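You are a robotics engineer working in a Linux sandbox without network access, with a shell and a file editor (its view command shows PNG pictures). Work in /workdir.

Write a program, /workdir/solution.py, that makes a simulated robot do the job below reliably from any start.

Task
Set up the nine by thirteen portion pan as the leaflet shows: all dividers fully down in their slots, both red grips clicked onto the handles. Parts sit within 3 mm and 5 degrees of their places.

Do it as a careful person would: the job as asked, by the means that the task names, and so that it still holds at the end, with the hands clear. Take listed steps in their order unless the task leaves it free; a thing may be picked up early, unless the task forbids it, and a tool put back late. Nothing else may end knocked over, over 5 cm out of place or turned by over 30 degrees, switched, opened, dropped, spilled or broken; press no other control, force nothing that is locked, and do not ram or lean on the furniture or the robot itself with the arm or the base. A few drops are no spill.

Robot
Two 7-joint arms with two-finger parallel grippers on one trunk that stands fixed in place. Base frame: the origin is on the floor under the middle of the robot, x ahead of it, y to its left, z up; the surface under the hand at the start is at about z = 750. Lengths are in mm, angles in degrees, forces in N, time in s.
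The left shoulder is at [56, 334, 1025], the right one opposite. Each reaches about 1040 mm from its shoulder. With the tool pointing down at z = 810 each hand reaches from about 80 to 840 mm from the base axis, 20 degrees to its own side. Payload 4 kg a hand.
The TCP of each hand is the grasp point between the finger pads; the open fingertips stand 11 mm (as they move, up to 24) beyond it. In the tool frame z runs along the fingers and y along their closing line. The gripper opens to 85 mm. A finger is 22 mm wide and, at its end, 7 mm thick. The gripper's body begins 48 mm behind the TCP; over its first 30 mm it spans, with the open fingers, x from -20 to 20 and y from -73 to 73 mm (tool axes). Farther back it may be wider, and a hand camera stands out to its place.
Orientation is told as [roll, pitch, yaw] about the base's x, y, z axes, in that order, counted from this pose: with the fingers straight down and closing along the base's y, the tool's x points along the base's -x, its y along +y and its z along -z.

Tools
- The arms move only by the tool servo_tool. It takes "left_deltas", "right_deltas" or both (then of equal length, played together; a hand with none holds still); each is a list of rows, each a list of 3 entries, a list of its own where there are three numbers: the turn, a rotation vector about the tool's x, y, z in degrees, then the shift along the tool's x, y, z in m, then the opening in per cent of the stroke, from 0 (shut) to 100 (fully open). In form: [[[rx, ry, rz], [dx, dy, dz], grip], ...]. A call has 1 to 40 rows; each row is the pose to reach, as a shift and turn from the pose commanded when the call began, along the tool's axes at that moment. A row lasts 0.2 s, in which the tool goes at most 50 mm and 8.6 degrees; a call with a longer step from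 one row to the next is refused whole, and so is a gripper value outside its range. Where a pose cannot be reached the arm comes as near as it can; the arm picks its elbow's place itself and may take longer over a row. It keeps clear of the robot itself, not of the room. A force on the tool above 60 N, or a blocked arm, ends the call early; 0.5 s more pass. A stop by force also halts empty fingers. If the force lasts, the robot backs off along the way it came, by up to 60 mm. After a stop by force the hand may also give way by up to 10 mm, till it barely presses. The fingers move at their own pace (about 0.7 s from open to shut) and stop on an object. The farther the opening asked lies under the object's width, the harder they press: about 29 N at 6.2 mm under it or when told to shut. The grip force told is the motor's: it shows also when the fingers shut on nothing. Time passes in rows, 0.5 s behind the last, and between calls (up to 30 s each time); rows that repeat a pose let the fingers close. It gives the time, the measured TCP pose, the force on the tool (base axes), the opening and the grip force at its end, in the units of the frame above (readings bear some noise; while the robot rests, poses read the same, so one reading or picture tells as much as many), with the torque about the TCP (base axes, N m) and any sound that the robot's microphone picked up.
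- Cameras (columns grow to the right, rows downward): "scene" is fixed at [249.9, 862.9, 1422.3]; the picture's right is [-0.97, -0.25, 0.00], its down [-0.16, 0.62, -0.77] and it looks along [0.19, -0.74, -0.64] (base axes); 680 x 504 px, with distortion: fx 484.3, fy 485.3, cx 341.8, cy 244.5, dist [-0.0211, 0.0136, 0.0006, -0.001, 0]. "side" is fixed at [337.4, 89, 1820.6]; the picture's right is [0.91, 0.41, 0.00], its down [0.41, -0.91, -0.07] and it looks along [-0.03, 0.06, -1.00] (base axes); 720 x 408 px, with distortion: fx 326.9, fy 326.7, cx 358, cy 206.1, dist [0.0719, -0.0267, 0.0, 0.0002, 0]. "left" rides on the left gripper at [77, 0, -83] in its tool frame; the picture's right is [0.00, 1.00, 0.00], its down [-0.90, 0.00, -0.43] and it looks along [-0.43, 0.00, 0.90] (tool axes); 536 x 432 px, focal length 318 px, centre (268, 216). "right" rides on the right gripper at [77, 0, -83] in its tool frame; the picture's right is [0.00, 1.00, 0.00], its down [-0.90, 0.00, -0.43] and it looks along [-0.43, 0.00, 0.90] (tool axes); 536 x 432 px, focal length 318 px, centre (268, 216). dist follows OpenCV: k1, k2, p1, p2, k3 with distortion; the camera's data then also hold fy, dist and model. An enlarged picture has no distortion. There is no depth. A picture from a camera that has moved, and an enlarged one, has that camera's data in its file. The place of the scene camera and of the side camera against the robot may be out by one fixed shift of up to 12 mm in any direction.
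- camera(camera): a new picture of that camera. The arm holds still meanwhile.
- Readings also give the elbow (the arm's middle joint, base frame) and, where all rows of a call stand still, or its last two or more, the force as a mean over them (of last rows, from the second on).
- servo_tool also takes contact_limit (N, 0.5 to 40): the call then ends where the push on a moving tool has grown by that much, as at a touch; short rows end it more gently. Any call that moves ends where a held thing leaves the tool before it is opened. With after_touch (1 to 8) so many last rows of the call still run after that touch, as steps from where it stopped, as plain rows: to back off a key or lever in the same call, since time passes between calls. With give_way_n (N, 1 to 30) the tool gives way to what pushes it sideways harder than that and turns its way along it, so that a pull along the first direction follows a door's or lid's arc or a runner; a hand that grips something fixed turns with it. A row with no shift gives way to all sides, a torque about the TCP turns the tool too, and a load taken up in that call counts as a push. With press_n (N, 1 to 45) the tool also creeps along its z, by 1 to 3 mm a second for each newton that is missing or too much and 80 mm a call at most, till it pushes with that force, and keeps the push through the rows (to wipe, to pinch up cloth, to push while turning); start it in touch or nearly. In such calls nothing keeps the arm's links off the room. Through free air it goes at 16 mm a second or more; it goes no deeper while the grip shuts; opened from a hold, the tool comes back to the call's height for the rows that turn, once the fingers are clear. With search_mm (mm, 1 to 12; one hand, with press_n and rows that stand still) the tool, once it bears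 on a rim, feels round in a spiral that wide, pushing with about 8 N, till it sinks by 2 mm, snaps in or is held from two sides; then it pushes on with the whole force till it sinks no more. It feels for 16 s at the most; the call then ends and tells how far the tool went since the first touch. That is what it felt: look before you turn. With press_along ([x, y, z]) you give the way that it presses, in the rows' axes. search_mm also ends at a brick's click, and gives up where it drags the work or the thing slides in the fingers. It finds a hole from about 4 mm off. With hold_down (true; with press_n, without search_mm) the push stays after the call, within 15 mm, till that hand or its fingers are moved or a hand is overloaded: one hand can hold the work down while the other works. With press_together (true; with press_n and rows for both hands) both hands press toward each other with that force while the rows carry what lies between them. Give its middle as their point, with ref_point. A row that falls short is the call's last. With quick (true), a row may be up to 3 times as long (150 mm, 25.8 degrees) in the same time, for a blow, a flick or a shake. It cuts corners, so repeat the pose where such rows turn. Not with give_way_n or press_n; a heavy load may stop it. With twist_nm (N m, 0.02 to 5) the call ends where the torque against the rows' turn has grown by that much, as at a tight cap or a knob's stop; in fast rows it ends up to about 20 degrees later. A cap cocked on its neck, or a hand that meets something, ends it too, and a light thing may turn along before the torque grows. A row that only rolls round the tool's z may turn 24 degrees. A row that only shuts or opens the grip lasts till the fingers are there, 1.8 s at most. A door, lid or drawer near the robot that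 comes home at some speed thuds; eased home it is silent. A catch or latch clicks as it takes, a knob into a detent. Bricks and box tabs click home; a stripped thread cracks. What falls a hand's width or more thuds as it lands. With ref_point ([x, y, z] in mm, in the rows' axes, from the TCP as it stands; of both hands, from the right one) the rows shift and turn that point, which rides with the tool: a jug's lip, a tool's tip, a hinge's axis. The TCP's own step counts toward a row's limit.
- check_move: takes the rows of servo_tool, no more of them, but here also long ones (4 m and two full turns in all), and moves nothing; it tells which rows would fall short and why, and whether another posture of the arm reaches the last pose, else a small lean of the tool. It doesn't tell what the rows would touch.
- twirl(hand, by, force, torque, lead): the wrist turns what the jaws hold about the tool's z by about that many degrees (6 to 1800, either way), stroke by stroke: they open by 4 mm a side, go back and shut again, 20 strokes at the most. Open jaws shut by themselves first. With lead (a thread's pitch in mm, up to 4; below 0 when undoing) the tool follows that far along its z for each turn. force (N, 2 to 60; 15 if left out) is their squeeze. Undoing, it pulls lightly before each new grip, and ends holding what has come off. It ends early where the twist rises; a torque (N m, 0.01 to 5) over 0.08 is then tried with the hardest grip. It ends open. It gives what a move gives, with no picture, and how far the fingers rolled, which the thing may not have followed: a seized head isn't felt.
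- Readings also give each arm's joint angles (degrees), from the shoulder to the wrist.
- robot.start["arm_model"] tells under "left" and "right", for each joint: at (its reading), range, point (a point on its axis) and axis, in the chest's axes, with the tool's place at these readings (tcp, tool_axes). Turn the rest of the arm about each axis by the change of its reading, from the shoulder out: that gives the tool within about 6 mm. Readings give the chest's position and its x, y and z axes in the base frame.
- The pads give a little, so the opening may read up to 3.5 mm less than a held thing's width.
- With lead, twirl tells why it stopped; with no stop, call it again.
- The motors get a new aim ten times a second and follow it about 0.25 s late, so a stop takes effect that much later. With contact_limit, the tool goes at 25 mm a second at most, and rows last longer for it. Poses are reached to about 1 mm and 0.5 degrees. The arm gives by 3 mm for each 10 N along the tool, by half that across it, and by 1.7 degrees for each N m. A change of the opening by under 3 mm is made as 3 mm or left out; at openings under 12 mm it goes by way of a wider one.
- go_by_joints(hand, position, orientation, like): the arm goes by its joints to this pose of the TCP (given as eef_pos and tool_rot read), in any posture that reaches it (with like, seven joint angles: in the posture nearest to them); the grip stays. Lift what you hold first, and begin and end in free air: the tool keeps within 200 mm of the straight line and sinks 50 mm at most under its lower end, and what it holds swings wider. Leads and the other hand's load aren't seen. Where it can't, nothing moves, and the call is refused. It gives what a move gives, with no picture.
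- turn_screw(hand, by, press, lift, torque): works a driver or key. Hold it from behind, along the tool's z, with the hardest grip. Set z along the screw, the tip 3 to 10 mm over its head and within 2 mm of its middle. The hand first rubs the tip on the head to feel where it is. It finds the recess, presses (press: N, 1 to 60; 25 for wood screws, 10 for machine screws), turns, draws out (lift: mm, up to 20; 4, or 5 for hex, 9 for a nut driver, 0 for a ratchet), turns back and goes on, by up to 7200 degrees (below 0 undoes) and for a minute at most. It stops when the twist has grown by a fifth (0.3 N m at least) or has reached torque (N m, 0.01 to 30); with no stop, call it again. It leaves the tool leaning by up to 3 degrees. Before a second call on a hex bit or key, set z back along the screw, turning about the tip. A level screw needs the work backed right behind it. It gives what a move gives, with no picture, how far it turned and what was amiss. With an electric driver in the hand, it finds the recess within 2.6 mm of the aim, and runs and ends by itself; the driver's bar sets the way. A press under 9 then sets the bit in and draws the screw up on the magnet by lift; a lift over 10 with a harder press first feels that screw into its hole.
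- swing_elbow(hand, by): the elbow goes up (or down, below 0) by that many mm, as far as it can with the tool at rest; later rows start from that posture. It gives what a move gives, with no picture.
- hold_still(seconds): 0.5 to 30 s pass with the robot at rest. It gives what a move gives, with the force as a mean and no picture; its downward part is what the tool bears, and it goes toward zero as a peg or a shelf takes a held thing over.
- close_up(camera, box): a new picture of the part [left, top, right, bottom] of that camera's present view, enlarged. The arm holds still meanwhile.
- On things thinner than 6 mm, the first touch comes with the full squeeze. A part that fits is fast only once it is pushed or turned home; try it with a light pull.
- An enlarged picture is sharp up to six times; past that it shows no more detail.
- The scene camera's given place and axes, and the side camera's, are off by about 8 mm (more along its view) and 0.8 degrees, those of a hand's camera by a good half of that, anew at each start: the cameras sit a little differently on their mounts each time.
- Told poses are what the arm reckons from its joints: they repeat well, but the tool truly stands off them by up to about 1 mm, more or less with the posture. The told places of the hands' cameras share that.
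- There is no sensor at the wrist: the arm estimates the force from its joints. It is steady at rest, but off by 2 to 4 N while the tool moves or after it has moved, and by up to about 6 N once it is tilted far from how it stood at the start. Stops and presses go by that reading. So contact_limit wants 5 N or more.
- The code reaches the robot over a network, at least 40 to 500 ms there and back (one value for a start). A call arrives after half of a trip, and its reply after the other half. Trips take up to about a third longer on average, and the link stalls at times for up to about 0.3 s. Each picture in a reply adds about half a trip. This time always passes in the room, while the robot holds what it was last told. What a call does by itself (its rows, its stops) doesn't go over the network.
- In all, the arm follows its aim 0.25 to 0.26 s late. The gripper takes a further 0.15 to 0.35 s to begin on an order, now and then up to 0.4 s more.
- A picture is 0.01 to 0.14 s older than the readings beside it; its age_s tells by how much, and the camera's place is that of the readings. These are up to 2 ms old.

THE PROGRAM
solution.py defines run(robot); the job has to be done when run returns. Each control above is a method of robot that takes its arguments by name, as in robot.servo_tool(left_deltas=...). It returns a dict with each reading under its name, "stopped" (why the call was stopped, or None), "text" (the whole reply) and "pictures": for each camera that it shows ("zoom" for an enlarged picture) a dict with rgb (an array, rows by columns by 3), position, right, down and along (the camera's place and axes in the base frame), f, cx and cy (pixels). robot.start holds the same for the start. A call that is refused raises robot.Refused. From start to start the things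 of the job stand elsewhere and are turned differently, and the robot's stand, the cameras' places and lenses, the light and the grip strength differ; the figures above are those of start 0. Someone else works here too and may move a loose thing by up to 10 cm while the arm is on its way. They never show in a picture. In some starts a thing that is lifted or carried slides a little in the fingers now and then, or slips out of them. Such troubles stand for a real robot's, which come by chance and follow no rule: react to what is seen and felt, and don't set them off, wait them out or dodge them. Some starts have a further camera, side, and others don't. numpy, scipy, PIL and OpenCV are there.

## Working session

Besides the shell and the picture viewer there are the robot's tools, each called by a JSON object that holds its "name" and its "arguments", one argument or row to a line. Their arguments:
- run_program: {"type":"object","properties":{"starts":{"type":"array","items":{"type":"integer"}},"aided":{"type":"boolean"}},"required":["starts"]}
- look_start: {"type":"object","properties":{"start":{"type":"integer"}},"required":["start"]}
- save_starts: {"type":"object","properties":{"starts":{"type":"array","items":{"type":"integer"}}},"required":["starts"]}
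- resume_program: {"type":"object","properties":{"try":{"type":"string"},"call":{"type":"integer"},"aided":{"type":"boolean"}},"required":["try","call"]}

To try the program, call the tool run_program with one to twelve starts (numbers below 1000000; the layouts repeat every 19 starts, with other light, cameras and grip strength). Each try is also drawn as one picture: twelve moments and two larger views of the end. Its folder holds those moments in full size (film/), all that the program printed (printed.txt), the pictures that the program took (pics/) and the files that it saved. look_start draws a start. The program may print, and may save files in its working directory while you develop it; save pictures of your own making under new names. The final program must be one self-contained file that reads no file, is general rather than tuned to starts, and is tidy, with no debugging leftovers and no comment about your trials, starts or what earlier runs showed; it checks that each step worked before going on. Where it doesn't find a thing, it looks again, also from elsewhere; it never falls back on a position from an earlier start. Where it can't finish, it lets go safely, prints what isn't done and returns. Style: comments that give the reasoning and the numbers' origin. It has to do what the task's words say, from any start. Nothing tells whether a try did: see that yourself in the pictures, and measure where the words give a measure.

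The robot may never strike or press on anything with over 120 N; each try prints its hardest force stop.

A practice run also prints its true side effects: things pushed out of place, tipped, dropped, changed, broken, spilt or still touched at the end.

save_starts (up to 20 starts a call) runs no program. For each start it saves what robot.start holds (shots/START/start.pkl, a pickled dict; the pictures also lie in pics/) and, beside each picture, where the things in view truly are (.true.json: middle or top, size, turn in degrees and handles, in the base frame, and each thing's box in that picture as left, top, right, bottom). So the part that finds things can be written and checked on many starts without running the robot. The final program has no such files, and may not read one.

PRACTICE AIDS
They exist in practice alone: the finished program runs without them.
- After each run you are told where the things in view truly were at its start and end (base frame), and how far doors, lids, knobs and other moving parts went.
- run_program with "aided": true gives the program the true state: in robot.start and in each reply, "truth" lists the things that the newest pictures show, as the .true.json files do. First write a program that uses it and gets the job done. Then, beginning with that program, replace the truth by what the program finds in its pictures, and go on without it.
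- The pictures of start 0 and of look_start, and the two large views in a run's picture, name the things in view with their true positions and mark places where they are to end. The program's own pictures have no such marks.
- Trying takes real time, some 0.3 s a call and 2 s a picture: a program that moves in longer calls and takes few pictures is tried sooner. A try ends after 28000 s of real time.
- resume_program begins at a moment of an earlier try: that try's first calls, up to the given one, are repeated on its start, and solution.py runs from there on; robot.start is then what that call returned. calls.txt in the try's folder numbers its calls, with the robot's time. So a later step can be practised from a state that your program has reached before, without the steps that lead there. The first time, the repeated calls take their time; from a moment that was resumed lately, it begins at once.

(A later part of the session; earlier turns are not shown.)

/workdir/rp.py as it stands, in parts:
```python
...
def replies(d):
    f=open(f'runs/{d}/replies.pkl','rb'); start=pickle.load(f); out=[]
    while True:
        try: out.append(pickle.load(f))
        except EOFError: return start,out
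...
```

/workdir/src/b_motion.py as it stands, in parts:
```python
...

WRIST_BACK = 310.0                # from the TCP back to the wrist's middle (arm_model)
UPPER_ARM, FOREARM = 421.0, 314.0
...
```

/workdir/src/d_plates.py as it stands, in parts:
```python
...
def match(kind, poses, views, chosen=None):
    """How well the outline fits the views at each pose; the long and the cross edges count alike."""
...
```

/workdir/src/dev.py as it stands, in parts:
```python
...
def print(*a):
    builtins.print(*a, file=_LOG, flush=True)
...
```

```bash
cd /workdir && sed -n 1,300p src/g_job.py
```

```text
# ---------------------------------------------------------------- the job

CARRY = 75.0    # a divider over its seat: the lower edge clears the rim by 25 mm
ENTRY = 54.0    # the lower edge is 4 mm over the rim
ENGAGED = 38.0  # the ends are in the slots' mouths
TRIES = 12      # for each part
# Matches of an outline: an upright divider mirrors the wood and reaches 0.5, one that lies 0.65 or more.
FAINT, PLAIN = 0.42, 0.62


class Job:
    def __init__(self, robot):
        self.link = Link(robot)
        self.left, self.right = self.hands = Hand(self.link, "left"), Hand(self.link, "right")
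        self.left.other, self.right.other = self.right, self.left
        self.pan = None
        self.racked = {LONG: [], SHORT: []}  # poses, nearest to the pan first
        self.racks = {}                      # blocks of each rack
        self.loose = []                      # poses of the grips that are still to be fitted
        self.done = []                       # kind and slot of what is in place
        self.lost = None                     # the last known pose of a part that has been moved, but is not in place
        self.tried = []                      # tool poses of grasps that failed on the present part
        self.misfit = False                  # that part stands at its place, but has failed the check
        self.clicks = 0                      # clicks heard before it was last taken
        self.disturbed = False               # a part has been dropped since the dividers were checked

    def blocks(self):
        """The boxes of the racks, and of the parts whose places are known."""
        parts = [(kind, self.pan @ slot) for kind, slot in self.done] + [(GRIP, pose) for pose in self.loose]
        parts += [(kind, pose) for kind, poses in self.racked.items() for pose in poses]
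        return sum(self.racks.values(), []) + [put(pose, kind.corners) for kind, pose in parts]

    def ground(self, floor=BOARD_Z):
        return Ground(self.pan, self.blocks(), floor)

    @property
    def holder(self):
        return next((hand for hand in self.hands if hand.load), None)

    # ---- looking

    def look(self, hand, position, yaw=180, lean=0):
        """A picture from about that place; the camera comes nearer to the shoulder if it must."""
        pose = eye_pose(np.array(position, float), yaw, lean)
        reach = hand.to_wrist(pose)
        hand.travel(shifted(pose, -unit(reach) * max(0, norm(reach) - SPAN[1])), opening=STROKE, rest=1)
        return hand.picture().hide(hand.other)

    def nearer_hand(self, point):
        return self.left if point[1] > 0 else self.right

    def find_pan(self, hand):
        for position in ([540, 80, 1300], [460, 250, 1300], [460, -100, 1300], [660, 80, 1300]):
            pan = search_pan(self.look(hand, position))
            if pan is not None:
                return pan
        raise Trouble("the pan was not found")

    def survey(self):
        # From the start the hands may stand close together, so the outer one leaves first.
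        for hand in sorted(self.hands, key=lambda h: -h.side * h.aim[1, 3]):
            hand.unwind()
        self.pan = self.find_pan(self.left)
        for hand in self.hands:
            # Turning about the vertical shows the mount's shift, moving sideways its roll.
            s = hand.side
            places = (([20, 130 * s, 380], 180, 0), ([50, 40 * s, 300], 180, 15), ([-20, -90 * s, 380], 180, 0),
                      ([-30, 20 * s, 370], 135 * s, 0), ([-30, 0, 350], 90 * s, 0))
            views = [self.look(hand, self.pan[:3, 3] + place, yaw, lean) for place, yaw, lean in places]
            pan = calibrate(hand, views, self.pan)
            print(hand.name, "lens", hand.lens, pan[:2, 3], bearing(pan[:3, 0]))  # DEV
            if hand is self.left:
                self.pan = pan
            else:
                hand.offset = (self.pan - pan)[:3, 3]
                hand.aim = shifted(hand.aim, hand.offset)
        self.look_at_rack(self.right, SHORT)
        self.look_for_grips(self.right)
        self.look_at_rack(self.left, LONG)

    def check_pan(self, hand):
        """Measures the pan anew from above, for it may have been moved."""
        for _ in range(3):
            view = self.look(hand, put(self.pan, [-30, 30 * hand.side, 380]))
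            pan = fit_pan(view, self.pan)
            if pan is not None:
                print("pan moved", (inv(self.pan) @ pan)[:2, 3], round(bearing((inv(self.pan) @ pan)[:3, 0]), 2))  # DEV
                self.pan = pan
                return view
            self.pan = self.find_pan(hand)
        raise Trouble("the pan's rim could not be measured")

    def look_at_rack(self, hand, kind):
        """Finds the dividers of this kind that stand in their rack."""
        side, count = 1 if kind is LONG else -1, len(kind.slots) - sum(done is kind for done, _ in self.done)
        places = [put(self.pan, [x, y * side, 0]) for x, y in ((-80, 310), (-80, 400), (40, 330), (-80, -310))]
        if self.racked[kind]:
            places.insert(0, np.mean(self.racked[kind], 0)[:3, 3])
        poses = []
        for place in places:
            view = self.look(hand, [place[0] - 10, place[1], RACK_TOP + 330])
            spread = np.array([0.3, 0.6, 0.1, 0.1, 0.05, 0.2])
            poses = max(poses, [refine(kind, pose, [view], spread, 5)[0] for pose in standing(view, kind, self.pan)], key=len)
            if len(poses) >= count:
                break
        print("RACK", kind.name, len(poses), "of", count)  # DEV
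        self.racked[kind] = poses
        if poses:
            last = poses[-1]
            self.racks[kind] = rack_blocks(kind, last if put(inv(last), self.pan[:3, 3])[1] > 0 else last @ HALF_TURN)

    def look_for_grips(self, hand):
        """Finds the grips that are not on a handle yet, from right to left."""
        fitted = [put(self.pan, slot[:3, 3]) for kind, slot in self.done if kind is GRIP]
        self.loose = []
        for x, y in ((-120, 0), (-120, 220), (-120, -220), (0, 0)):
            for pose in red_places(self.look(hand, put(self.pan, [x, y, 420]), lean=10), self.pan):
                known = fitted + [other[:3, 3] for other in self.loose]
                if len(known) < 2 and all(norm((pose[:3, 3] - place)[:2]) > 30 for place in known):
                    self.loose.append(pose)
            if len(self.loose) + len(fitted) == 2:
                break
        self.loose.sort(key=lambda pose: pose[1, 3])

    def views_of(self, hand, kind, rough, wishes):
        """Pictures of a part at about this pose, from about the wished directions."""
        views = []
        for pose in viewpoints(hand, rough[:3, 3], 270 if kind is GRIP else 370, wishes, self.ground()):
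            try:
                hand.travel(pose, opening=STROKE, rest=1)
            except Dropped:
                raise
            except Trouble:
                hand.park()
                continue
            view = hand.close_up(put(rough, kind.corners * [1.6, 3, 3])) if kind is GRIP else hand.picture()
            views.append(view.hide(hand.other))
        if len(views) < 2:
            raise Trouble(f"the {hand.name} camera can't get near the {kind.name}")
        return views

    def locate(self, hand, kind, rough):
        """The pose of a part that lies in any way at about this pose, and how well it fits the pictures."""
        along, across = level([0, 0, 0], bearing(rough[:3, 0]))[:3, :2].T
        if kind is GRIP:
            part, score = seek_grip(self.views_of(hand, kind, rough, [UP, UP + along, UP - along]), rough[:3, 3])
        else:
            views = self.views_of(hand, kind, rough, [UP] + [UP + 0.6 * way for way in (across, -across, along, -along)])
            part, score = seek_divider(kind, views, rough, pan_blocks(self.pan) + handle_blocks(self.pan) + self.blocks())
        print("SEEN", kind.name, put(inv(self.pan), part[:3, 3]), "x", part[:3, 0], "z", part[:3, 2], round(score, 2), truth_near(kind, part))  # DEV
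        return part, score

    def find_stray(self, hand, kind):
        """Looks for a divider that is not in its rack: where it was last, and then all over the board."""
        places = [self.pan @ level([x, y, 0], 45) for x, y in ((-40, 0), (-80, 260), (-80, -260), (-200, 0))]
        best = (None, FAINT)
        for place in [self.lost] * (self.lost is not None) + places:
            # It is measured well only near the middle of the pictures.
            for _ in range(2):
                rough = level([*place[:2, 3], BOARD_Z + 35], bearing(place[:3, 0]))
                place, score = self.locate(hand, kind, rough)
                if score < FAINT or gap(place, rough)[0] < 110:
                    if score > (FAINT if gap(place, rough)[0] < 60 and abs(place[2, 2]) > 0.8 else PLAIN):
                        return place
                    best = max(best, (place, score), key=lambda fit: fit[1])
                    break
        if best[0] is None:
            raise Trouble(f"the {kind.name} was not found")
        return best[0]

    def find(self, hand, kind):
        """The pose of the part that comes next."""
        if kind is GRIP:
            self.look_for_grips(hand)
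            if self.loose:
                # The handles are fitted from right to left, too; but a lost grip comes first.
                k = 0 if self.lost is None else np.argmin([gap(pose, self.lost)[0] for pose in self.loose])
                part, score = self.locate(hand, kind, self.loose.pop(k))
                if score > FAINT:
                    return part
            raise Trouble("the grip was not found")
        if self.lost is None:
            self.look_at_rack(hand, kind)
            if self.racked[kind]:
                return self.racked[kind].pop(0)
        self.lost = self.find_stray(hand, kind)
        return self.lost

    # ---- taking

    def fetch(self, kind, slot):
        """Finds the next part and takes it; returns the hand that has it, or None if it has fallen into place."""
        seat = self.pan @ slot
        expected = (self.loose if kind is GRIP else self.racked[kind])[:1]
        grasp = self.lost is None and expected and choose_grasp(self.hands, kind, expected[0], seat, Ground(self.pan, []))
        hand = grasp.hand if grasp else self.nearer_hand((seat if self.lost is None else self.lost)[:3, 3])
        hands = self.hands
        for _ in range(6):
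            self.check_pan(hand)
            part, seat = self.find(hand, kind), self.pan @ slot
            if lies_in(kind, part, seat) and not self.misfit:
                return None
            ground = self.ground(min(BOARD_Z, put(part, kind.corners)[:, 2].min() + 3))
            grasp = choose_grasp(hands, kind, part, seat, ground, self.tried)
            if grasp is None:
                hand, hands = self.drag(kind, part, ground), self.hands
            elif grasp.hand is hand:
                break
            else:
                # Each hand goes by its own camera, for the two arms' readings differ a little.
                hand, hands = grasp.hand, [grasp.hand]
        else:
            raise Trouble(f"the {kind.name} can't be got into the open")
        hold = grasp.hold  # DEV
        print("PICK", kind.name, hand.name, part[:3, 3], dict(roll=hold.roll, along=hold.along, lean=hold.lean, depth=hold.depth, skew=round(grasp.skew)))  # DEV
        stray = self.lost is not None
        self.take(grasp, kind, part)
        self.misfit, self.clicks = False, self.link.clicks
        stops = [shifted(hand.aim, shift) for shift in way_out(hand, ground)]
        stops.append(hand.raised((stops or [hand.aim])[-1]))
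        if not hand.move(*stops, step=15, rest=1, **({"contact_limit": 20} if stray else {})):
            self.lost = hand.pose @ hand.held
            self.tried.append(part @ grasp.pose)
            self.release(hand, -50 * hand.aim[:3, 2])
            raise Trouble(f"the {kind.name} is caught under something")
        return hand

    def drag(self, kind, part, ground):
        """Presses on a part that leaves no room for the fingers, and draws it into the open."""
        hand, tool, width, shift = choose_drag(self.hands, kind, part, ground)
        print("DRAG", hand.name, put(inv(part), tool[:3, 3]), width, shift)  # DEV
        self.lost = part
        hand.travel(shifted(tool, UP * 60), opening=width, rest=2)
        hand.go(shifted(tool, UP * 20), step=15)
        # The pads hold better on the part than the part does on wood.
        if not hand.move(shifted(tool, -UP * 20), step=2, contact_limit=6):
            hand.move(shifted(hand.aim, shift), step=5, press_n=8)
            self.lost = shifted(part, shift)
        hand.go(shifted(hand.aim, UP * 60), step=20)
        return hand

    def last_look(self, hand, kind, hold, part):
        """Corrects the part's pose across the fingers, and makes sure that it is still there."""
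        if kind is GRIP:
            view = hand.close_up(put(part, kind.corners * 1.4)).hide(hand.other)
            # One picture tells where it is across the line of sight, and how it is turned about it.
            sight = np.abs(hold.pose[:3, 2])
            seen, share = fit_grip(part, [view], np.r_[2 - 1.95 * sight, 0.05 + 2 * sight])
            there = share > 0.4 and gap(seen, part)[0] < 8
            print("last look", (inv(part) @ seen)[:3, 3], round(share, 2))  # DEV
        else:
            view = hand.picture().hide(hand.other)
            spread = [1, 0.1, 1, 0.1, 0.3, 0.05] if hold.pinch else [0.1, 1, 0.1, 0.1, 0.05, 0.3]
            seen, score = refine(kind, part, [view], np.array(spread))
            there = max(score, match(kind, seen[None], [view], kind.lengthwise)[0]) > 0.3
            print("last look", (inv(part) @ seen)[:3, 3], round(score, 2), match(kind, seen[None], [view], kind.lengthwise))  # DEV
        if not there:
            raise Trouble(f"the {kind.name} is no longer where it was")
        return seen

    def take(self, grasp, kind, part):
        """Closes the fingers on the part."""
        hand, hold = grasp.hand, grasp.hold
        self.tried.append(part @ grasp.pose)
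        hand.travel(backed(part @ grasp.pose, 90 if hand.other.load else 55), opening=grasp.opening, rest=2)
        part = self.last_look(hand, kind, hold, part)
        goal = backed(part @ grasp.pose, -4 * (hold.depth < 3))
        hand.go(backed(goal, hold.depth + 20), step=15)
        free = hand.move(goal, step=2 if hold.pinch else 5, contact_limit=7)
        short = gap(goal, hand.pose)[0]
        if not free and short > (hold.depth + 6 if hold.pinch else 0.4 * hold.depth):
            hand.go(backed(hand.aim, 50), step=15)
            raise Trouble(f"the fingers met something on their way to the {kind.name}")
        # The tips come forward as they shut: on a surface they have to ride along it.
        hand.move(opening=0, **({"press_n": 5, "rest": 7} if hold.pinch and not free else {}))
        self.lost = part
        if not 0.5 * hold.width < hand.width < hold.width + 3 + 0.4 * abs(grasp.skew):
            hand.move(opening=grasp.opening)
            hand.go(backed(hand.aim, 50), step=15)
            raise Trouble(f"the fingers missed the {kind.name}")
        self.tried.pop()
        hand.load, hand.hold = kind, hold
        hand.held = inv(hand.pose) @ part if hold.pinch else inv(backed(hold.pose, short))

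    def release(self, hand, way):
        """Opens the fingers and draws them away by this vector."""
        opening = hand.hold.opening + 4 * hand.hold.pinch
        hand.load = None
        hand.move(opening=opening)
        hand.go(shifted(hand.aim, way), step=15)

    def measure_grip(self, hand):
        """Measures how the grip sits in the fingers, which fix its two sides."""
        guess = hand.pose @ hand.held
        closing = np.abs(hand.held[1, :3])
        view = hand.close_up(put(guess, GRIP.corners * 1.3))
        seen, share = fit_grip(guess, [view], np.r_[[4, 0.5, 0.5] * (1 - 0.6 * closing), 0.1 + 0.2 * closing])
        print("in hand", (inv(guess) @ seen)[:3, 3], turn_vector((inv(guess) @ seen)[:3, :3]), round(share, 2))  # DEV
```

```bash
cd /workdir && sed -n 300,600p src/g_job.py; cat src/dev.py src/x_force.py src/x_loop.py
```

```text
        print("in hand", (inv(guess) @ seen)[:3, 3], turn_vector((inv(guess) @ seen)[:3, :3]), round(share, 2))  # DEV
        if share > 0.3:
            hand.held = inv(hand.pose) @ seen

    def locate_held(self, holder, towards):
        """Measures the held part with the other hand's camera, which looks from about that direction."""
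        kind = holder.load
        if kind is GRIP:
            self.measure_grip(holder)
        guess = holder.pose @ holder.held
        wishes = [towards + UP * 0.3, towards + UP + 0.7 * guess[:3, 0], towards + UP - 0.7 * guess[:3, 0], UP]
        views = self.views_of(holder.other, kind, guess, wishes)
        if kind is GRIP:
            part, score = fit_grip(guess, views, np.array([3, 3, 3, 1, 3, 3]))
        else:
            part, score = seek_divider(kind, views, guess, pan_blocks(self.pan) + self.blocks())
            part = min(part, part @ HALF_TURN, key=lambda pose: gap(pose, guess)[1])
        print("HELD", (inv(guess) @ part)[:3, 3], turn_vector((inv(guess) @ part)[:3, :3]), round(score, 2), truth_near(kind, part))  # DEV
        if score < FAINT or gap(part, guess)[0] > 40:
            raise Trouble(f"the {kind.name} was not seen in the {holder.name} hand")
        holder.held = inv(holder.pose) @ part
        holder.hold = min((hold for hold in kind.holds if hold.width == holder.hold.width),
                          key=lambda hold: sum(gap(hold.pose, inv(holder.held))))
        return part

    def pass_on(self, giver, seat):
        """The other hand takes the part, with a hold that suits its seat if there is one."""
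        taker, kind, ground = giver.other, giver.load, self.ground()
        taker.park()
        hold = next_hold(inv(giver.held), giver.width, seat_costs(taker, kind, seat, ground))[0]
        if hold is None:
            others = {hold: [(abs(hold.along) + abs(hold.lean), None)] for hold in kind.holds if hold.depth > 10}
            hold = next_hold(inv(giver.held), giver.width, others)[0]
        giving, taking = meeting(giver, hold, ground)
        giver.travel(giving, step=30, swing=6, rest=1)
        part = self.locate_held(giver, -taking[:3, 2])
        grasp = choose_grasp([taker], kind, part, seat, ground, self.tried)
        if grasp is None:
            raise Trouble(f"the {kind.name} can't be taken from the {giver.name} hand")
        hold = grasp.hold  # DEV
        print("PASS", taker.name, dict(roll=hold.roll, along=hold.along, lean=hold.lean, depth=hold.depth, skew=round(grasp.skew)))  # DEV
        self.take(grasp, kind, part)
        self.release(giver, -60 * giver.aim[:3, 2])
        giver.park()
        return taker

    # ---- dividers

    def post(self, holder, holder_at, plate):
        """Where the other hand's camera watches a divider from: broadside, 35 degrees off the vertical.

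        From there the top edge is bright, and no other edge of the pan lines up with it.
        """
        watcher, options = holder.other, []
        for end, side, slant in itertools.product((np.eye(4), HALF_TURN), (-35, 35), both(0, 10, 20)):
            pose = plate @ end @ frame(UP * HALF_HEIGHT, turn(X * side) @ turn(Y * slant)) @ eye_pose(UP * 380, 180)
            crowded = max(0, 30 - watcher.room([pose], holder_at))
            options.append((watcher.strain(pose) + crowded + 0.3 * abs(slant) + 0.02 * gap(pose, watcher.aim)[1], pose))
        print("post cost", round(min(o[0] for o in options), 1))  # DEV
        return min(options, key=lambda option: option[0])[1]

    def watch(self, holder, **ranges):
        """Measures how the divider sits in the fingers, from an enlarged picture of each half.

        Returns by how many degrees it has pivoted.
        """
        kind, guess = holder.load, holder.pose @ holder.held
        views = [holder.other.close_up(put(guess, grid((end * 25, end * (kind.half + 30)), [0], (-50, 35)))).hide(holder)
                 for end in (-1, 1)]
        plate, score = fit_in_plane(kind, guess, views, **ranges)
        # The same pictures show the walls at its ends; measuring from them cancels the camera's errors.
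        along, misses = guess[:3, 0], []
        for view in views:
            edges = RimEdges(view.without(put(plate, kind.corners)), self.pan, 8)
            ends = np.abs(edges.outward @ self.pan[:3, :3].T @ along) > 0.9
            if ends.sum() > 8:
                here, there = edges.misses(self.pan)[ends], edges.misses(shifted(self.pan, along))[ends]
                misses.append(np.median(here / (here - there)))
        # The fingers fix the divider's plane; it can only have slid within that.
        change = inv(guess) @ shifted(plate, -along * np.mean(misses or [0]))
        pivot = turn_vector(change[:3, :3])[1]
        print("watch", change[:3, 3], turn_vector(change[:3, :3]), round(score, 2), "rim", np.array(misses))  # DEV
        if not misses or np.abs(misses).max() > 4:
            raise Trouble("the pan is not where it was")
        if score < FAINT - 0.05:
            raise Trouble(f"the {kind.name} is not where it was in the fingers")
        holder.held = nudged(holder.held, np.r_[change[0, 3], 0, change[2, 3], 0, pivot, 0])
        return pivot

    def insert(self, hand, seat, doubtful):
        """Lowers the held divider into its slot; if it is doubtful how it is held, that is measured first."""
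        def wanted(height):
            return shifted(seat, UP * height + seat[:3, 0] * bias)

        def height():
            return (hand.pose @ hand.held)[2, 3] - seat[2, 3]

        bias = 0.0
        hand.travel(wanted(CARRY) @ inv(hand.held), step=30, swing=6, rest=1)
        if doubtful:
            hold = hand.hold
            self.locate_held(hand, seat[:3, 1] * np.sign(seat[:3, 1] @ hand.other.to_wrist(hand.aim)) * -1)
            if hand.hold.roll != hold.roll:
                raise Trouble("the divider is upside down")
            hand.go(wanted(CARRY) @ inv(hand.held), step=10, swing=3, rest=1)
        hand.other.travel(self.post(hand, hand.aim, wanted(ENTRY)), opening=STROKE, rest=1)
        for _ in range(5):
            self.watch(hand, slide=10, sink=12, pivot=8)
            hand.go(wanted(ENTRY) @ inv(hand.held), step=6, swing=1.5, rest=1)
            for _ in range(3):
                self.watch(hand, slide=4, sink=6, pivot=3)
                error = inv(wanted(ENTRY)) @ hand.pose @ hand.held
                print("entry error", error[:3, 3], turn_vector(error[:3, :3]))  # DEV
                if abs(error[0, 3]) < 0.6 and abs(turn_vector(error[:3, :3])[1]) < 0.6:
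                    break
                hand.aim = shifted(hand.aim, 0.6 * (hand.pose - hand.aim)[:3, 3])
                hand.go(wanted(ENTRY) @ inv(hand.held), step=2, swing=1, rest=1)
            free = hand.move(shifted(hand.aim, UP * (ENGAGED - ENTRY)), step=2, rest=1, contact_limit=7)
            pivot = self.watch(hand, slide=4, sink=8, pivot=7)
            if free and abs(pivot) < 1.2:
                break
            print("CAUGHT", free, pivot)  # DEV
            # An end that is caught on the rim stays up, so the divider stands too far towards it.
            bias += 0.8 * np.sign(pivot) * (abs(pivot) > 0.8)
            hand.go(shifted(hand.aim, UP * (CARRY - ENGAGED - 5)), step=8)
        else:
            raise Trouble("the divider does not enter its slot")
        hand.move(shifted(hand.aim, -UP * (height() - 5)), step=4, contact_limit=10)
        hand.move(shifted(hand.aim, -UP * (height() + 2.5)), step=1, contact_limit=8)
        print("seat", height())  # DEV
        self.release(hand, UP * 60)

    def press(self, kind, seat, along, force):
        """Presses on the part's top with shut fingers; returns how far above its place it is there."""
        options, ground = [], self.ground()
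        for hand, lean, facing in itertools.product(self.hands, both(0, 8, 16, 24), (1, -1)):
            tool = seat @ Hold(kind.size, 0, along, lean, facing, 0, width=0).pose
            strain = hand.strain(np.array([tool, shifted(tool, UP * 90)])).max()
            cost = (5 * strain + 0.5 * abs(lean) + 0.1 * sum(gap(tool, hand.aim)) + 0.03 * abs(hand.roll(tool))
                    + ground.risk([shifted(tool, UP * 1.5)], [0]))
            options.append((cost, hand, tool))
        _, hand, tool = min(options, key=lambda option: option[0])
        hand.travel(shifted(tool, UP * 50), opening=0)
        if hand.move(shifted(tool, UP * 5), step=4, contact_limit=8) or force > 10:
            hand.move(shifted(hand.aim, -UP * (8 + 0.4 * force)), step=1, contact_limit=force)
        height = hand.pose[2, 3] - tool[2, 3]
        print("PRESS", hand.name, along, round(height, 1))  # DEV
        hand.go(shifted(hand.aim, UP * 50), step=25)
        return height

    # ---- grips

    def click_on(self, hand, seat):
        """Presses the held grip onto its handle."""
        hand.travel(shifted(seat, UP * 36) @ inv(hand.held), step=30, swing=6, rest=1)
        self.measure_grip(hand)
        hand.go(shifted(seat, UP * 15) @ inv(hand.held), step=5, swing=2, rest=1)
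        self.measure_grip(hand)
        hand.aim = shifted(hand.aim, 0.6 * (hand.pose - hand.aim)[:3, 3])
        hand.go(shifted(seat, UP * 12) @ inv(hand.held), step=2, swing=1, rest=1)
        # It snaps on at 15 to 21 N.
        hand.move(shifted(hand.aim, -UP * 24), step=1, contact_limit=26)
        print("clicks", self.link.clicks - self.clicks, (hand.pose @ hand.held)[2, 3] - seat[2, 3])  # DEV
        self.release(hand, UP * 60)

    # ---- one part

    def check_divider(self, kind, seat):
        """Feels whether the divider is down at both ends, and presses it home if it is not."""
        for force in (8, 20, 20):
            if max(abs(self.press(kind, seat, along, force)) for along in both(kind.half - 27)) < 2:
                return True
        return False

    def check_grip(self, hand, seat):
        """Whether the grip is on its handle and has clicked; without the click it sits only 1 mm higher."""
        part, score = self.locate(hand, GRIP, seat)
        if score < FAINT or not lies_in(GRIP, part, seat):
            return False
        for along in both(0, 25):
            if self.link.clicks == self.clicks:
                self.press(GRIP, seat, along, 30)
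        return self.link.clicks > self.clicks

    def place(self, kind, slot):
        """One try at putting the next part in this slot."""
        hand, doubtful = self.holder, self.holder is not None
        if doubtful:
            hand.park()
            self.check_pan(hand.other)
        else:
            hand = self.fetch(kind, slot)
        seat = self.pan @ slot
        for _ in range(4):
            if self.holder is None:
                break
            ways = seat_costs(hand, kind, seat, self.ground(), [hand.hold]).get(hand.hold)
            if not ways:
                hand, doubtful = self.pass_on(hand, seat), False
                continue
            end = min(ways, key=lambda way: way[0] + 0.2 * gap(hand.pose @ hand.held, way[1])[1])[1]
            if kind is GRIP:
                self.click_on(hand, end)
            else:
                self.insert(hand, end, doubtful)
        if self.holder:
            raise Trouble(f"no hand got a hold on the {kind.name} that suits its place")
        self.lost = seat
        hand = hand or self.nearer_hand(seat[:3, 3])
        if not (self.check_grip(hand, seat) if kind is GRIP else self.check_divider(kind, seat)):
            self.misfit = True
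            raise Trouble(f"the {kind.name} is not home in its place")

    def put_down(self, hand):
        """Lays the held part down: a divider aslant over the pan, which it spans, and a grip before the pan."""
        part, ground = hand.pose @ hand.held, self.ground()
        spots = grid([-175], span(-200, 200, 25)) if hand.load is GRIP else grid([0], [0])
        options = []
        for (x, y), yaw in itertools.product(spots, span(0, 345, 15)):
            moved = level(put(self.pan, [x, y, 0]), yaw) @ frame(-part[:3, 3] * [1, 1, 0]) @ hand.pose
            points = put(moved @ hand.held, hand.load.cloud)
            tool = shifted(moved, -UP * ground.over(points).min())
            askew = abs(wrap(bearing((inv(self.pan) @ tool @ hand.held)[:3, 0]), 90)) > 8
            if hand.load is GRIP or askew:
                options.append((5 * hand.strain(tool) + tool[2, 3] + 0.05 * sum(gap(tool, hand.aim))
                                + min(ground.risk([tool], [hand.hold.opening]), 200), tool))
        tool = min(options, key=lambda option: option[0])[1]
        hand.travel(shifted(tool, UP * 30))
        hand.move(shifted(tool, -UP * 10), step=3, contact_limit=6)
        self.lost = hand.pose @ hand.held
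        self.release(hand, UP * 60)

    def recover(self, trouble, again):
        """Gets the hands clear after a failed try; a part that has failed again is laid down."""
        if isinstance(trouble, Dropped):
            hand = trouble.hand
            self.lost, self.disturbed = hand.pose @ hand.held, True
            hand.move(opening=hand.hold.opening)
            hand.move(backed(hand.aim, 30), shifted(backed(hand.aim, 30), UP * 40), step=20)
        if self.left.load and self.right.load:
            self.release(self.left, -60 * self.left.aim[:3, 2])
        if self.holder:
            self.holder.other.park()
            if again:
                self.put_down(self.holder)

    def fill(self, kind, slot):
        """Puts a part in this slot, trying again after whatever goes wrong."""
        trouble, had_it = None, False
        for _ in range(TRIES):
            try:
                if trouble:
                    print(f"{trouble}; trying again")
                    again, had_it = had_it, self.holder is not None and not had_it
                    self.recover(trouble, again)
                self.place(kind, slot)
            except Trouble as new:
                trouble = new
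            else:
                self.done.append((kind, slot))
                self.lost, self.tried, self.misfit, self.clicks = None, [], False, self.link.clicks
                return
        raise trouble

    def leave(self):
        """Lays down what is still held, and takes the hands away."""
        for step in [lambda: self.holder and self.put_down(self.holder), self.left.park, self.right.park]:
            try:
                step()
            except Trouble as trouble:
                print(trouble)


def lies_in(kind, part, seat):
    """Whether the part stands in its place or right over it, so that it only needs pressing down."""
    error = inv(seat) @ part
    ends = put(error, [[-kind.half, 0, 0], [kind.half, 0, 0]])
    return abs(error[0, 3]) < 3 and np.abs(ends[:, 1]).max() < 3 and ends[:, 2].max() < 15 and error[2, 2] > 0.96


def run(robot):
    job = Job(robot)
    try:
        job.survey()
        for kind in (LONG, SHORT, GRIP):
            for slot in kind.slots:
                job.fill(kind, slot)
        print("All nine dividers are down in their slots and both grips have clicked on.")
    except Trouble as trouble:
        missing = [f"{len(kind.slots) - sum(done is kind for done, _ in job.done)} x {kind.name}" for kind in (LONG, SHORT, GRIP)]
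        print(f"Stopped, as {trouble}. Not in place: {', '.join(missing)}.")
    job.leave()


# ======== development harness ========
import builtins, pickle, time, traceback
_LOG = open('log.txt', 'w')
def print(*a):
    builtins.print(*a, file=_LOG, flush=True)
np.set_printoptions(legacy="1.25", precision=1, suppress=True, linewidth=200)
class Spy:
    def __init__(s, robot):
        s.r = robot; s.start = robot.start; s.Refused = robot.Refused; s.n = 0; s.truth = robot.start.get('truth'); s.f = open('replies.pkl', 'wb'); s.hook = None
        pickle.dump(robot.start, s.f)
    def __getattr__(s, name):
        def call(**kw):
            if s.hook: s.hook(s, name, kw)
            try: o = getattr(s.r, name)(**kw)
            except s.Refused as e:
                print('   REFUSED', name, e); pickle.dump(('refused', name, str(e)), s.f); raise
            s.n += 1
            keep = dict(o)
            if name not in ('camera', 'close_up'): keep['pictures'] = {}
            pickle.dump((s.n, name, kw, keep), s.f); s.f.flush()
            if o.get('truth') is not None and name in ('camera', 'close_up'): s.truth = o['truth']
            h = kw.get('hand') or kw.get('camera') or ('left' if 'left_deltas' in kw else 'right')
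            extra = [l[:160] for l in o['text'].split('\n') if not l.startswith(('left', 'right', 'chest', 'time_s'))]
            if name in ('servo_tool', 'go_by_joints'):
                opt = {k: v for k, v in kw.items() if k in ('contact_limit', 'press_n', 'give_way_n')}
                print(f"   #{s.n} {o['time_s']:.0f}s {h[0]} {name[:2]}", np.array(o[h + '_eef_pos']), np.round(o[h + '_tool_rot']).astype(int), 'F', np.round(o[h + '_wrist_force']).astype(int), 'w', o[h + '_grip_width'], 'q', np.round(o[h + '_joint angles']).astype(int), opt or '', extra or '')
            elif name == 'check_move': print(f"   #{s.n} check {h[0]}", extra)
            else: print(f"   #{s.n} {name} {h}", kw.get('box', ''), [l for l in extra if 'heard' in l] or '')
            return o
        return call
def truth_near(kind, part):
    ts = [t for t in (SPY.truth or []) if kind.name in t['name'] and 'holder' not in t['name']]
    if not ts: return ''
    t = min(ts, key=lambda t: norm(t['centre'] - part[:3, 3]))
    return 'err %s tilt %s' % (np.round(part[:3, 3] - t['centre']).astype(int), t['tilt'])
_run = run
SPY = None
def run(robot):
    global SPY
    SPY = Spy(robot); t = time.process_time()
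    if 'dev_setup' in globals(): dev_setup(SPY)
    try: _run(SPY)
    except Exception: print(traceback.format_exc()); builtins.print(traceback.format_exc()[-600:])
    builtins.print(''.join(l for l in open('log.txt') if 'again' in l or l.startswith(('Stopped','All nine')))[-900:])
    print('cpu', round(time.process_time() - t))


# dev: forced drops
DROP = dict(armed=False, left=0)
def freeze(v): return dict(rgb=v.rgb.astype(np.uint8),told=v.told,f=v.f,centre=v.centre,open=v.open,lens=v.hand.lens,offset=v.hand.offset,name=v.hand.name)
_init=Job.__init__
def init(self,robot):
    global JOB,RNG
    _init(self,robot); JOB=self; RNG=np.random.default_rng(int(robot.start['pictures']['left']['rgb'].sum())+SEED)
Job.__init__=init
def arm(kind):
    DROP.update(armed=True,left=float(RNG.uniform(*RANGE[kind.name])),kind=kind)
def hook(spy,name,kw):
    if name!='servo_tool' or not DROP['armed']: return
    h=JOB.left if 'left_deltas' in kw else JOB.right
    if h.load is not DROP['kind'] or h.other.load: return
    rows=kw[h.name+'_deltas']; last=np.zeros(3)
    for k,r in enumerate(rows):
        DROP['left']-=np.linalg.norm(np.array(r[1])*1000-last); last=np.array(r[1])*1000
        if DROP['left']<0:
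            new=[list(q) for q in rows[:k+2]]; new+=[list(new[-1]) for _ in range(3)]
            for q in new[k:]: q[2]=(h.hold.width+7)/.85
            new+=[[new[-1][0],new[-1][1],0.0] for _ in range(5)]
            kw[h.name+'_deltas']=new[:40]; kw.pop('contact_limit',None); DROP['armed']=False; print('FORCED DROP row',k,'of',len(rows)); return
def dev_setup(spy): spy.hook=hook
SEED=1
RANGE={'long divider':(20,330),'short divider':(20,330),'grip':(20,200)}
_fill=Job.fill
PLAN={}
def fill(self,kind,slot):
    if not PLAN: PLAN.update({LONG:set(RNG.choice(3,1)),SHORT:set(RNG.choice(6,2,False)),GRIP:set(RNG.choice(2,1))})
    if sum(k is kind for k,_ in self.done) in PLAN[kind]: arm(kind)
    _fill(self,kind,slot); DROP['armed']=False
Job.fill=fill
```

```bash
cd /workdir && ls -la --time-style=full-iso runs | tail -22; ls runs/011_start4; cat key.sh ln.sh rp.py off.py; df -h /workdir | tail -1; du -sh runs
```

```text
drwxr-xr-x  4 agent agent 4096 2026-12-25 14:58:04.239415392 +0000 007_start0
drwxr-xr-x  4 agent agent 4096 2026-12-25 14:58:04.895415416 +0000 007_start12
drwxr-xr-x  4 agent agent 4096 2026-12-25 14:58:02.827415341 +0000 007_start13
drwxr-xr-x  4 agent agent 4096 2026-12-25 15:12:50.051447768 +0000 008_start0
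drwxr-xr-x  4 agent agent 4096 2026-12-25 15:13:29.979449227 +0000 008_start12
drwxr-xr-x  4 agent agent 4096 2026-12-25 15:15:39.323453955 +0000 008_start13
drwxr-xr-x  4 agent agent 4096 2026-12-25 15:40:31.215508482 +0000 009_start12
drwxr-xr-x  4 agent agent 4096 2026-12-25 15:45:02.851518410 +0000 009_start13
drwxr-xr-x  4 agent agent 4096 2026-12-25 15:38:46.195504644 +0000 009_start14
drwxr-xr-x  4 agent agent 4096 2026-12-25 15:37:54.283502746 +0000 009_start16
drwxr-xr-x  4 agent agent 4096 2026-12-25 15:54:15.239538600 +0000 010_start10
drwxr-xr-x  4 agent agent 4096 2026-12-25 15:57:06.827544871 +0000 010_start11
drwxr-xr-x  4 agent agent 4096 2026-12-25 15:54:03.483538170 +0000 010_start15
drwxr-xr-x  4 agent agent 4096 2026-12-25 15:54:34.111539289 +0000 010_start4
drwxr-xr-x  4 agent agent 4096 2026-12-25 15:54:07.743538326 +0000 010_start5
drwxr-xr-x  4 agent agent 4096 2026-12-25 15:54:31.927539209 +0000 010_start6
drwxr-xr-x  4 agent agent 4096 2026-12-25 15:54:33.367539262 +0000 010_start7
drwxr-xr-x  4 agent agent 4096 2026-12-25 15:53:51.987537750 +0000 010_start9
drwxr-xr-x  4 agent agent 4096 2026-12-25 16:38:45.347636190 +0000 011_start10
drwxr-xr-x  4 agent agent 4096 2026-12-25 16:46:56.459654140 +0000 011_start4
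drwxr-xr-x  4 agent agent 4096 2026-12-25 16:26:17.639608862 +0000 011_start7
drwxr-xr-x  4 agent agent 4096 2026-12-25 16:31:46.351620876 +0000 011_start9
calls.txt
film
film.png
log.txt
pics
printed.txt
replies.pkl
solution.py
#!/bin/bash
# key.sh run [from] [to]: key lines, each with the last call number before it
awk '/^   #/{n=$1} /^(SEEN|PICK|DRAG|HELD|PASS|FORCED|CAUGHT|Trace|Stopped|clicks)|again|Error/{print n, $0}' runs/$1/log.txt | sed -E "s/ divider//; s/'//g; s/; trying again/ !!/; s/ +/ /g; s/\[ /[/g; s/ \]/]/g; s/: / /g; s/,//g" | grep -v -E "PICK (long|short) .* 79[23].[0-9]?\] .roll 0" | sed -n "${2:-1},${3:-200}p" | cut -c1-130
#!/bin/bash
# ln.sh run first last : log lines between two call numbers
awk -v a=$2 -v b=$3 '/^   #/{n=substr($1,2)+0} n>=a&&n<=b' runs/$1/log.txt | sed -E 's/the force on the tool changed by as much as.*/contact/; s/; the commanded pose is now.*//; s/ q \[[^]]*\]//; s/ +/ /g; s/\[ /[/g; s/\{.contact_limit.: ([0-9]+)\}/cl\1/; s/ se / /' | cut -c1-${4:-150}
import pickle,numpy as np,cv2,sys,os
if os.path.exists('v/a.png'): os.remove('v/a.png')
def replies(d):
    f=open(f'runs/{d}/replies.pkl','rb'); start=pickle.load(f); out=[]
    while True:
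        try: out.append(pickle.load(f))
        except EOFError: return start,out
def pics(d):
    last,R=replies(d); out={}
    for r in R:
        if r[0]=='refused': continue
        if 'left_eef_pos' in r[3]: last=r[3]
        if r[1] in('camera','close_up'): out[r[0]]=(r[2]['camera'],r[3]['pictures'].get('zoom') or r[3]['pictures'][r[2]['camera']],{**last,**r[3]})
    return out
def mont(ims,cols,out,W=536,names=None):
    o=[]
    for i,im in enumerate(ims):
        h=int(W*0.806); sc=min(W/im.shape[1],h/im.shape[0])
        im=cv2.resize(im,None,fx=sc,fy=sc,interpolation=cv2.INTER_AREA if sc<1 else cv2.INTER_CUBIC)
        c=np.zeros((h,W,3),np.uint8); c[:im.shape[0],:im.shape[1]]=im[:h,:W]
        if names: cv2.putText(c,str(names[i]),(4,14),0,0.5,(0,255,255),1)
        o.append(c)
    while len(o)%cols: o.append(o[0]*0)
    cv2.imwrite(out,np.vstack([np.hstack(o[i:i+cols]) for i in range(0,len(o),cols)]))
if __name__=='__main__':
    ims=[];names=[]
    for a in sys.argv[3:]:
        d,ns=a.split(':'); P=pics(d)
        for n in (ns.split(',') if ns else P): ims.append(P[int(n)][1]['rgb'][...,::-1]); names.append(f'{d} {n}')
    mont(ims,int(sys.argv[1]),'v/a.png',int(sys.argv[2]),names)
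import glob,pickle,sys,time,os
from rp import *
for f in ['a_head','a_parts','b_motion','c_view','d_plates','d_seek','e_grips','f_plan']:
    if os.path.exists(f'src/{f}.py'): exec(compile(open(f'src/{f}.py').read(),f,'exec'))
np.set_printoptions(legacy="1.25",precision=2,suppress=True,linewidth=200)
class FakeHand:
    def __init__(s,name): s.name=name; s.lens=np.zeros(7); s.offset=np.zeros(3); s.side=1 if name=='left' else -1
def oldview(f,hands):
    d=pickle.load(open(f,'rb')); h=hands[d['hand']]; h.pose=frame(d['p']+h.offset,d['R']); h.width=d['w']; v=View(d['pic'],h); v.truth=d['truth']; v.tool=h.pose; return v
def newview(rec,hands):
    name,pic,o=rec
    for n,h in hands.items():
        h.pose=frame(o[n+'_eef_pos']+h.offset,Rotation.from_euler('xyz',o[n+'_tool_rot'],degrees=True).as_matrix()@TOOL_DOWN); h.width=o[n+'_grip_width']
    v=View(pic,hands[name]); v.truth=o.get('truth'); v.tool=hands[name].pose; return v
def two(): return {n:FakeHand(n) for n in ('left','right')}
def xyy(T): return None if T is None else np.r_[T[:2,3],bearing(T[:3,0])]
def canvas(v,k=2,gam=.7):
    im=(255*(v.rgb[...,::-1]/255)**gam).astype(np.uint8); im[v.open==0]=im[v.open==0]//2+np.array([0,40,0],np.uint8); return cv2.resize(im,None,fx=k,fy=k,interpolation=cv2.INTER_CUBIC)
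def dots(im,px,k=2,col=(0,0,255),r=1):
    for p in px:
        if abs(p).max()<5000: cv2.circle(im,tuple(np.round(((p+.5)*k-.5)*16).astype(int)),int(r*16),col,-1,cv2.LINE_AA,4)
def six(A,B): D=inv(A)@B; return np.r_[D[:3,3],turn_vector(D[:3,:3])]
def thaw(z):
    h=FakeHand(z['name']); h.lens=z['lens']; h.offset=z['offset']; h.pose=z['told']@frame([0,0,-900]); h.width=85
    v=View(dict(rgb=z['rgb'],position=z['told'][:3,3],right=z['told'][:3,0],down=z['told'][:3,1],along=z['told'][:3,2],f=z['f'],cx=z['centre'][0]+.5,cy=z['centre'][1]+.5),h); v.open=z['open']; return v
/dev/vda        252G  5.2G   76G   7% /
3.6G	runs
```

```bash
cd /workdir && grep -h -B3 "REFUSED" runs/011_*/log.txt | cut -c1-330 | head -40; ./ln.sh 011_start9 108 122 200
```

```text
the short divider was not seen in the right hand; trying again
   #299 721s l se [ 448.7  450.2 1059.3] [   0    0 -180] F [0 0 2] w 85.0 q [-26  14 -11  88   3  78  14]  
   #300 726s r se [ 449.  -450.4 1059.9] [   0    0 -180] F [0 1 0] w 46.0 q [-65  43 -94  87  43  95 -25]  
   REFUSED go_by_joints it found no way there; nothing moved
--
   #1132 camera right  
pan moved [0.7 0.7] 0.48
   #1133 2754s r se [ 449.9 -450.7 1060.9] [  0   0 180] F [ 3 -1  0] w 84.9 q [ -65   39  -88   86 -141  -92  158]  
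   REFUSED go_by_joints it found no way there; nothing moved
   REFUSED go_by_joints it found no way there; nothing moved
 #108 238s l [650.6 230.5 879.9] [0 0 90] F [-2 0 0] w 0.0 
 #109 244s l [531. 123.9 1034.3] [0 26 -180] F [-1 0 0] w 85.2 
 #110 camera left 
pan moved [0.1 0.1] 0.01
 #111 247s l [499.1 405.5 1037.8] [0 25 -180] F [-2 -1 0] w 85.2 
 #112 camera left 
RACK long divider 2 of 2
PICK long divider left [544.2 386.1 793. ] {'roll': 0, 'along': 0, 'lean': 0, 'depth': 25, 'skew': 0}
 #113 252s l [544.1 385.9 869.4] [0 0 -180] F [-1 0 0] w 16.0 
 #114 camera left 
last look [-0. 0.6 -0. ] 0.43 [0.9]
 #115 253s l [543.1 386.6 859.9] [0 0 -180] F [-1 -1 2] w 16.0 
 #116 256s l [543.6 386.2 814.5] [0 0 -180] F [0 0 0] w 16.0 cl7 
 #117 257s l [543.6 386.2 814.4] [0 0 -180] F [0 0 0] w 2.0 
 #118 259s l [544. 386.4 887.2] [0 0 -180] F [-2 0 -1] w 2.0 
 #119 263s l [594.1 93.5 887.4] [0 0 90] F [-2 2 0] w 2.0 
post cost 2.1
the other arm is in the way of the right one; trying again
 #120 267s l [449.5 449.5 1059.9] [0 0 -180] F [0 0 0] w 2.0 
 #121 272s r [531.2 62.3 1034.6] [0 26 -180] F [1 0 4] w 85.2 
 #122 camera right 
pan moved [-0.3 -0.3] 0.05
```

```bash
cd /workdir && grep -h -E "^(HELD|PASS)|not seen" runs/011_*/log.txt | cut -c1-200; python - <<'E'
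from rp import *
s,R=replies('011_start9')
print(s['arm_model']['right'])
print(s['truth'][:3] if s.get('truth') else None)
E
```

```text
HELD [ 0.8  0.7 -1.7] [-1.8 -0.7  0.6] 0.65 err [ 1  1 -1] tilt 60
PASS right {'roll': 0, 'along': -47, 'lean': 5, 'depth': 25, 'skew': 15}
HELD [ 197.    23.9 -147.7] [-29.6 -72.7  37.7] 0.43 err [ 199  -84 -121] tilt 46
the short divider was not seen in the right hand; trying again
HELD [-0.3 -1.2 -0. ] [-1. -0. -0.] 0.84 err [0 0 0] tilt 90
PASS right {'roll': 0, 'along': 0, 'lean': 10, 'depth': 25, 'skew': 15}
HELD [-22.4 -15.2  15.8] [-48.5   3.2  -0.6] 0.43 err [22 24  0] tilt 44
PASS left {'roll': 0, 'along': 80, 'lean': 10, 'depth': 25, 'skew': 4}
HELD [ 106.4  172.7 -157.3] [-100.2   -1.4    0.3] 0.71 err [-2  1  3] tilt 90
the short divider was not seen in the right hand; trying again
HELD [ 197.4   13.5 -165.7] [-128.6   12.9  -34.2] 0.67 err [-1  0  1] tilt 90
the short divider was not seen in the right hand; trying again
HELD [ 195.4   14.1 -165.5] [-128.7   13.2  -32.5] 0.67 err [-1  1  2] tilt 90
the short divider was not seen in the right hand; trying again
HELD [-0.2  1.2 -1.7] [-0.8  0.8  0.2] 0.74 err [ 0 -1 -1] tilt 30
PASS left {'roll': 0, 'along': 36, 'lean': 0, 'depth': 25, 'skew': 0}
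HELD [ 0.  -0.7  1.3] [-0.9  0.2  0.1] 0.61 err [-1  1  0] tilt 0
HELD [-200.9  134.2   29.2] [ 15.3  73.  -55.3] 0.43 err [-231   25  -23] tilt 0
the short divider was not seen in the right hand; trying again
HELD [ 29.3 266.4  38.4] [ -53.5 -125.6   30. ] 0.37 err [151 133 -19] tilt 0
the short divider was not seen in the right hand; trying again
HELD [-222.1   20.7 -159.7] [-87.3  26.1   6.7] 0.43 err [ 218 -103  -16] tilt 0
the short divider was not seen in the left hand; trying again
HELD [-239.2  -17.4 -155.6] [-95.7  27.3   1.8] 0.44 err [ 222 -122  -17] tilt 0
the short divider was not seen in the left hand; trying again
HELD [-2.1  0.4  0.9] [ 2.3  0.5 -0. ] 0.79 err [-2  1  1] tilt 76
PASS right {'roll': 0, 'along': 36, 'lean': 0, 'depth': 25, 'skew': -15}
{'at': [-13.39, 17.62, -50.71, 80.8, 13.53, 87.92, 143.48], 'range': [[-175.0, 175.0], [-126.0, 126.0], [-175.0, 175.0], [2.0, 145.0], [-175.0, 175.0], [-117.0, 117.0], [-175.0, 175.0]], 'point': [[60.0, -330.0, -128.4], [58.8, -335.2, 0.0], [119.3, -356.2, 200.5], [177.6, -365.9, 402.5], [341.4, -237.1, 396.3], [426.4, -174.0, 392.4], [426.2, -173.8, 224.9]], 'axis': [[0.0, 0.0, 1.0], [0.2315, 0.9728, 0.0], [-0.2946, 0.0701, -0.9531], [-0.571, 0.7868, 0.2343], [-0.8036, -0.5941, 0.037], [-0.5945, 0.8041, 0.0006], [0.0009, -0.0001, 1.0]], 'slides': [False, False, False, False, False, False, False], 'tcp': [426.0, -173.8, 82.9], 'tool_axes': [[-1.0, 0.0007, 0.0009], [0.0007, 1.0, 0.0001], [-0.0009, 0.0001, -1.0]]}
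[{'name': 'portion pan', 'centre': [595.0, 93.0, 789.0], 'size': [406.0, 235.0, 54.0], 'yaw': -90.0, 'tilt': 0, 'foot_top_z': [762.0, 816.0]}, {'name': 'long divider', 'centre': [545.0, 426.0, 793.0], 'size': [328.0, 2.0, 46.0], 'yaw': 0.0, 'tilt': 0, 'foot_top_z': [770.0, 816.0]}, {'name': 'long divider', 'centre': [545.0, 386.0, 793.0], 'size': [328.0, 2.0, 46.0], 'yaw': 0.0, 'tilt': 0, 'foot_top_z': [770.0, 816.0]}]
```

```bash
cd /workdir && for r in runs/01[01]_*; do python - $r <<'E'
import re,sys
last={}
for l in open(sys.argv[1]+'/log.txt'):
    m=re.match(r'\s+#(\d+) \d+s ([lr]) (\w\w) .* q \[([^\]]*)\]',l)
    if m:
        q=[int(v) for v in m[4].split()]
        if m[2] in last and (last[m[2]][0][5]>0)!=(q[5]>0): print(sys.argv[1]); print(last[m[2]][1][:150].rstrip()); print(l[:150].rstrip())
        last[m[2]]=(q,l)
E
done 2>&1 | sed -E 's/ +/ /g' | head -50
```

```text
runs/010_start11
 #261 607s l se [463.2 -74.3 940.8] [ 0 16 150] F [1 1 0] w 84.7 q [ 73 35 42 89 -26 50 5]
 #263 612s l se [425.5 -14.7 903. ] [-41 5 52] F [1 1 1] w 84.7 q [ 51 22 9 132 13 -16 69]
runs/010_start11
 #263 612s l se [425.5 -14.7 903. ] [-41 5 52] F [1 1 1] w 84.7 q [ 51 22 9 132 13 -16 69]
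 #265 622s l se [522.9 -0.2 885.6] [ 56 8 161] F [2 2 0] w 39.4 q [-13 58 -39 88 -33 50 36]
runs/010_start11
 #274 638s r se [ 329.6 136.9 1079.8] [ 0 16 -180] F [0 2 1] w 85.3 q [ 80 27 21 68 4 79 -62]
 #276 642s r se [249.7 155. 889.2] [-44 18 167] F [0 0 0] w 85.3 q [103 31 37 133 9 -24 -94]
runs/010_start11
 #276 642s r se [249.7 155. 889.2] [-44 18 167] F [0 0 0] w 85.3 q [103 31 37 133 9 -24 -94]
 #278 650s r se [ 451.1 -448.1 1061.4] [ 0 0 -180] F [0 2 1] w 85.3 q [-63 30 -75 86 30 86 -12]
runs/010_start11
 #293 689s r se [ 330.2 136.7 1081.6] [ 0 15 -180] F [0 0 2] w 85.3 q [ 44 34 -47 66 39 89 -86]
 #295 695s r se [249.5 156. 891.4] [-44 18 167] F [0 1 1] w 85.3 q [105 31 39 133 12 -25 -97]
runs/010_start11
 #295 695s r se [249.5 156. 891.4] [-44 18 167] F [0 1 1] w 85.3 q [105 31 39 133 12 -25 -97]
 #297 703s r se [ 450.9 -449.1 1059.2] [ 0 0 -180] F [2 0 2] w 85.3 q [-64 32 -77 86 31 87 -14]
runs/010_start9
 #168 333s l se [542. 293.4 981.3] [ 0 15 180] F [-1 0 2] w 85.2 q [ -8 18 -17 100 10 48 -14]
 #170 338s l se [481. 345.3 938.7] [-43 11 79] F [0 0 2] w 85.2 q [-75 27 -66 137 37 -6 78]
runs/011_start10
 #86 193s r se [ 362.8 51.7 1021.9] [ 56 17 -43] F [-1 1 2] w 85.0 q [ -9 15 -62 137 174 22 -91]
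 #88 204s r se [ 448.4 -451.1 1060.2] [ 0 0 180] F [1 1 2] w 85.0 q [-166 -19 -132 87 166 -81 -146]
runs/011_start10
 #88 204s r se [ 448.4 -451.1 1060.2] [ 0 0 180] F [1 1 2] w 85.0 q [-166 -19 -132 87 166 -81 -146]
 #89 222s r go [ 448.7 -451. 1060.2] [ 0 0 -180] F [1 2 0] w 85.0 q [-17 14 0 88 0 78 18]
runs/011_start10
 #845 2040s l se [ 390. 127.6 1056.4] [ 0 -15 0] F [-1 0 2] w 85.0 q [ 20 4 -20 103 12 63 136]
 #847 2052s l se [522.1 313.6 981. ] [-43 31 102] F [ 0 -2 2] w 85.0 q [-69 24 -70 137 -7 -14 84]
runs/011_start10
 #847 2052s l se [522.1 313.6 981. ] [-43 31 102] F [ 0 -2 2] w 85.0 q [-69 24 -70 137 -7 -14 84]
 #849 2059s l se [ 652.8 159.1 1039.7] [-28 4 145] F [-1 -1 2] w 85.0 q [30 38 1 61 28 76 0]
runs/011_start10
 #978 2383s l se [ 388.8 129.7 1054.9] [ 0 -14 0] F [-2 1 2] w 85.0 q [ 11 4 -29 103 12 63 135]
 #980 2395s l se [521.4 312.9 978.5] [-43 31 102] F [-1 -1 3] w 85.0 q [-69 25 -70 137 -9 -14 86]
runs/011_start10
 #980 2395s l se [521.4 312.9 978.5] [-43 31 102] F [-1 -1 3] w 85.0 q [-69 25 -70 137 -9 -14 86]
 #982 2402s l se [ 652.2 158.3 1037.7] [-28 4 145] F [-1 0 1] w 85.0 q [31 38 3 61 26 76 1]
runs/011_start10
 #1089 2681s l se [ 389.6 129.6 1056. ] [ 0 -14 0] F [-2 0 2] w 85.0 q [ 0 5 -41 103 14 63 134]
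 #1091 2691s l se [521.7 314.1 979.4] [-43 31 102] F [-2 -1 1] w 85.0 q [-69 25 -71 137 -9 -14 86]
runs/011_start10
 #1091 2691s l se [521.7 314.1 979.4] [-43 31 102] F [-2 -1 1] w 85.0 q [-69 25 -71 137 -9 -14 86]
 #1093 2698s l se [ 652.3 160. 1038.6] [-28 4 145] F [0 0 1] w 85.0 q [30 38 2 61 27 76 0]
runs/011_start4
 #130 314s l se [ 451.4 450.3 1058.4] [ 0 0 -180] F [-1 0 -1] w 85.2 q [ 23 19 56 89 -16 80 34]
 #131 318s l se [409.5 178. 834.4] [ 1 24 176] F [ 0 0 -2] w 56.4 q [ 48 23 22 139 -5 -3 -20]
runs/011_start4
 #137 332s l se [460.3 202.8 828.4] [ 1 24 176] F [ 0 0 -2] w 55.5 q [ 32 26 13 134 1 -2 -18]
```

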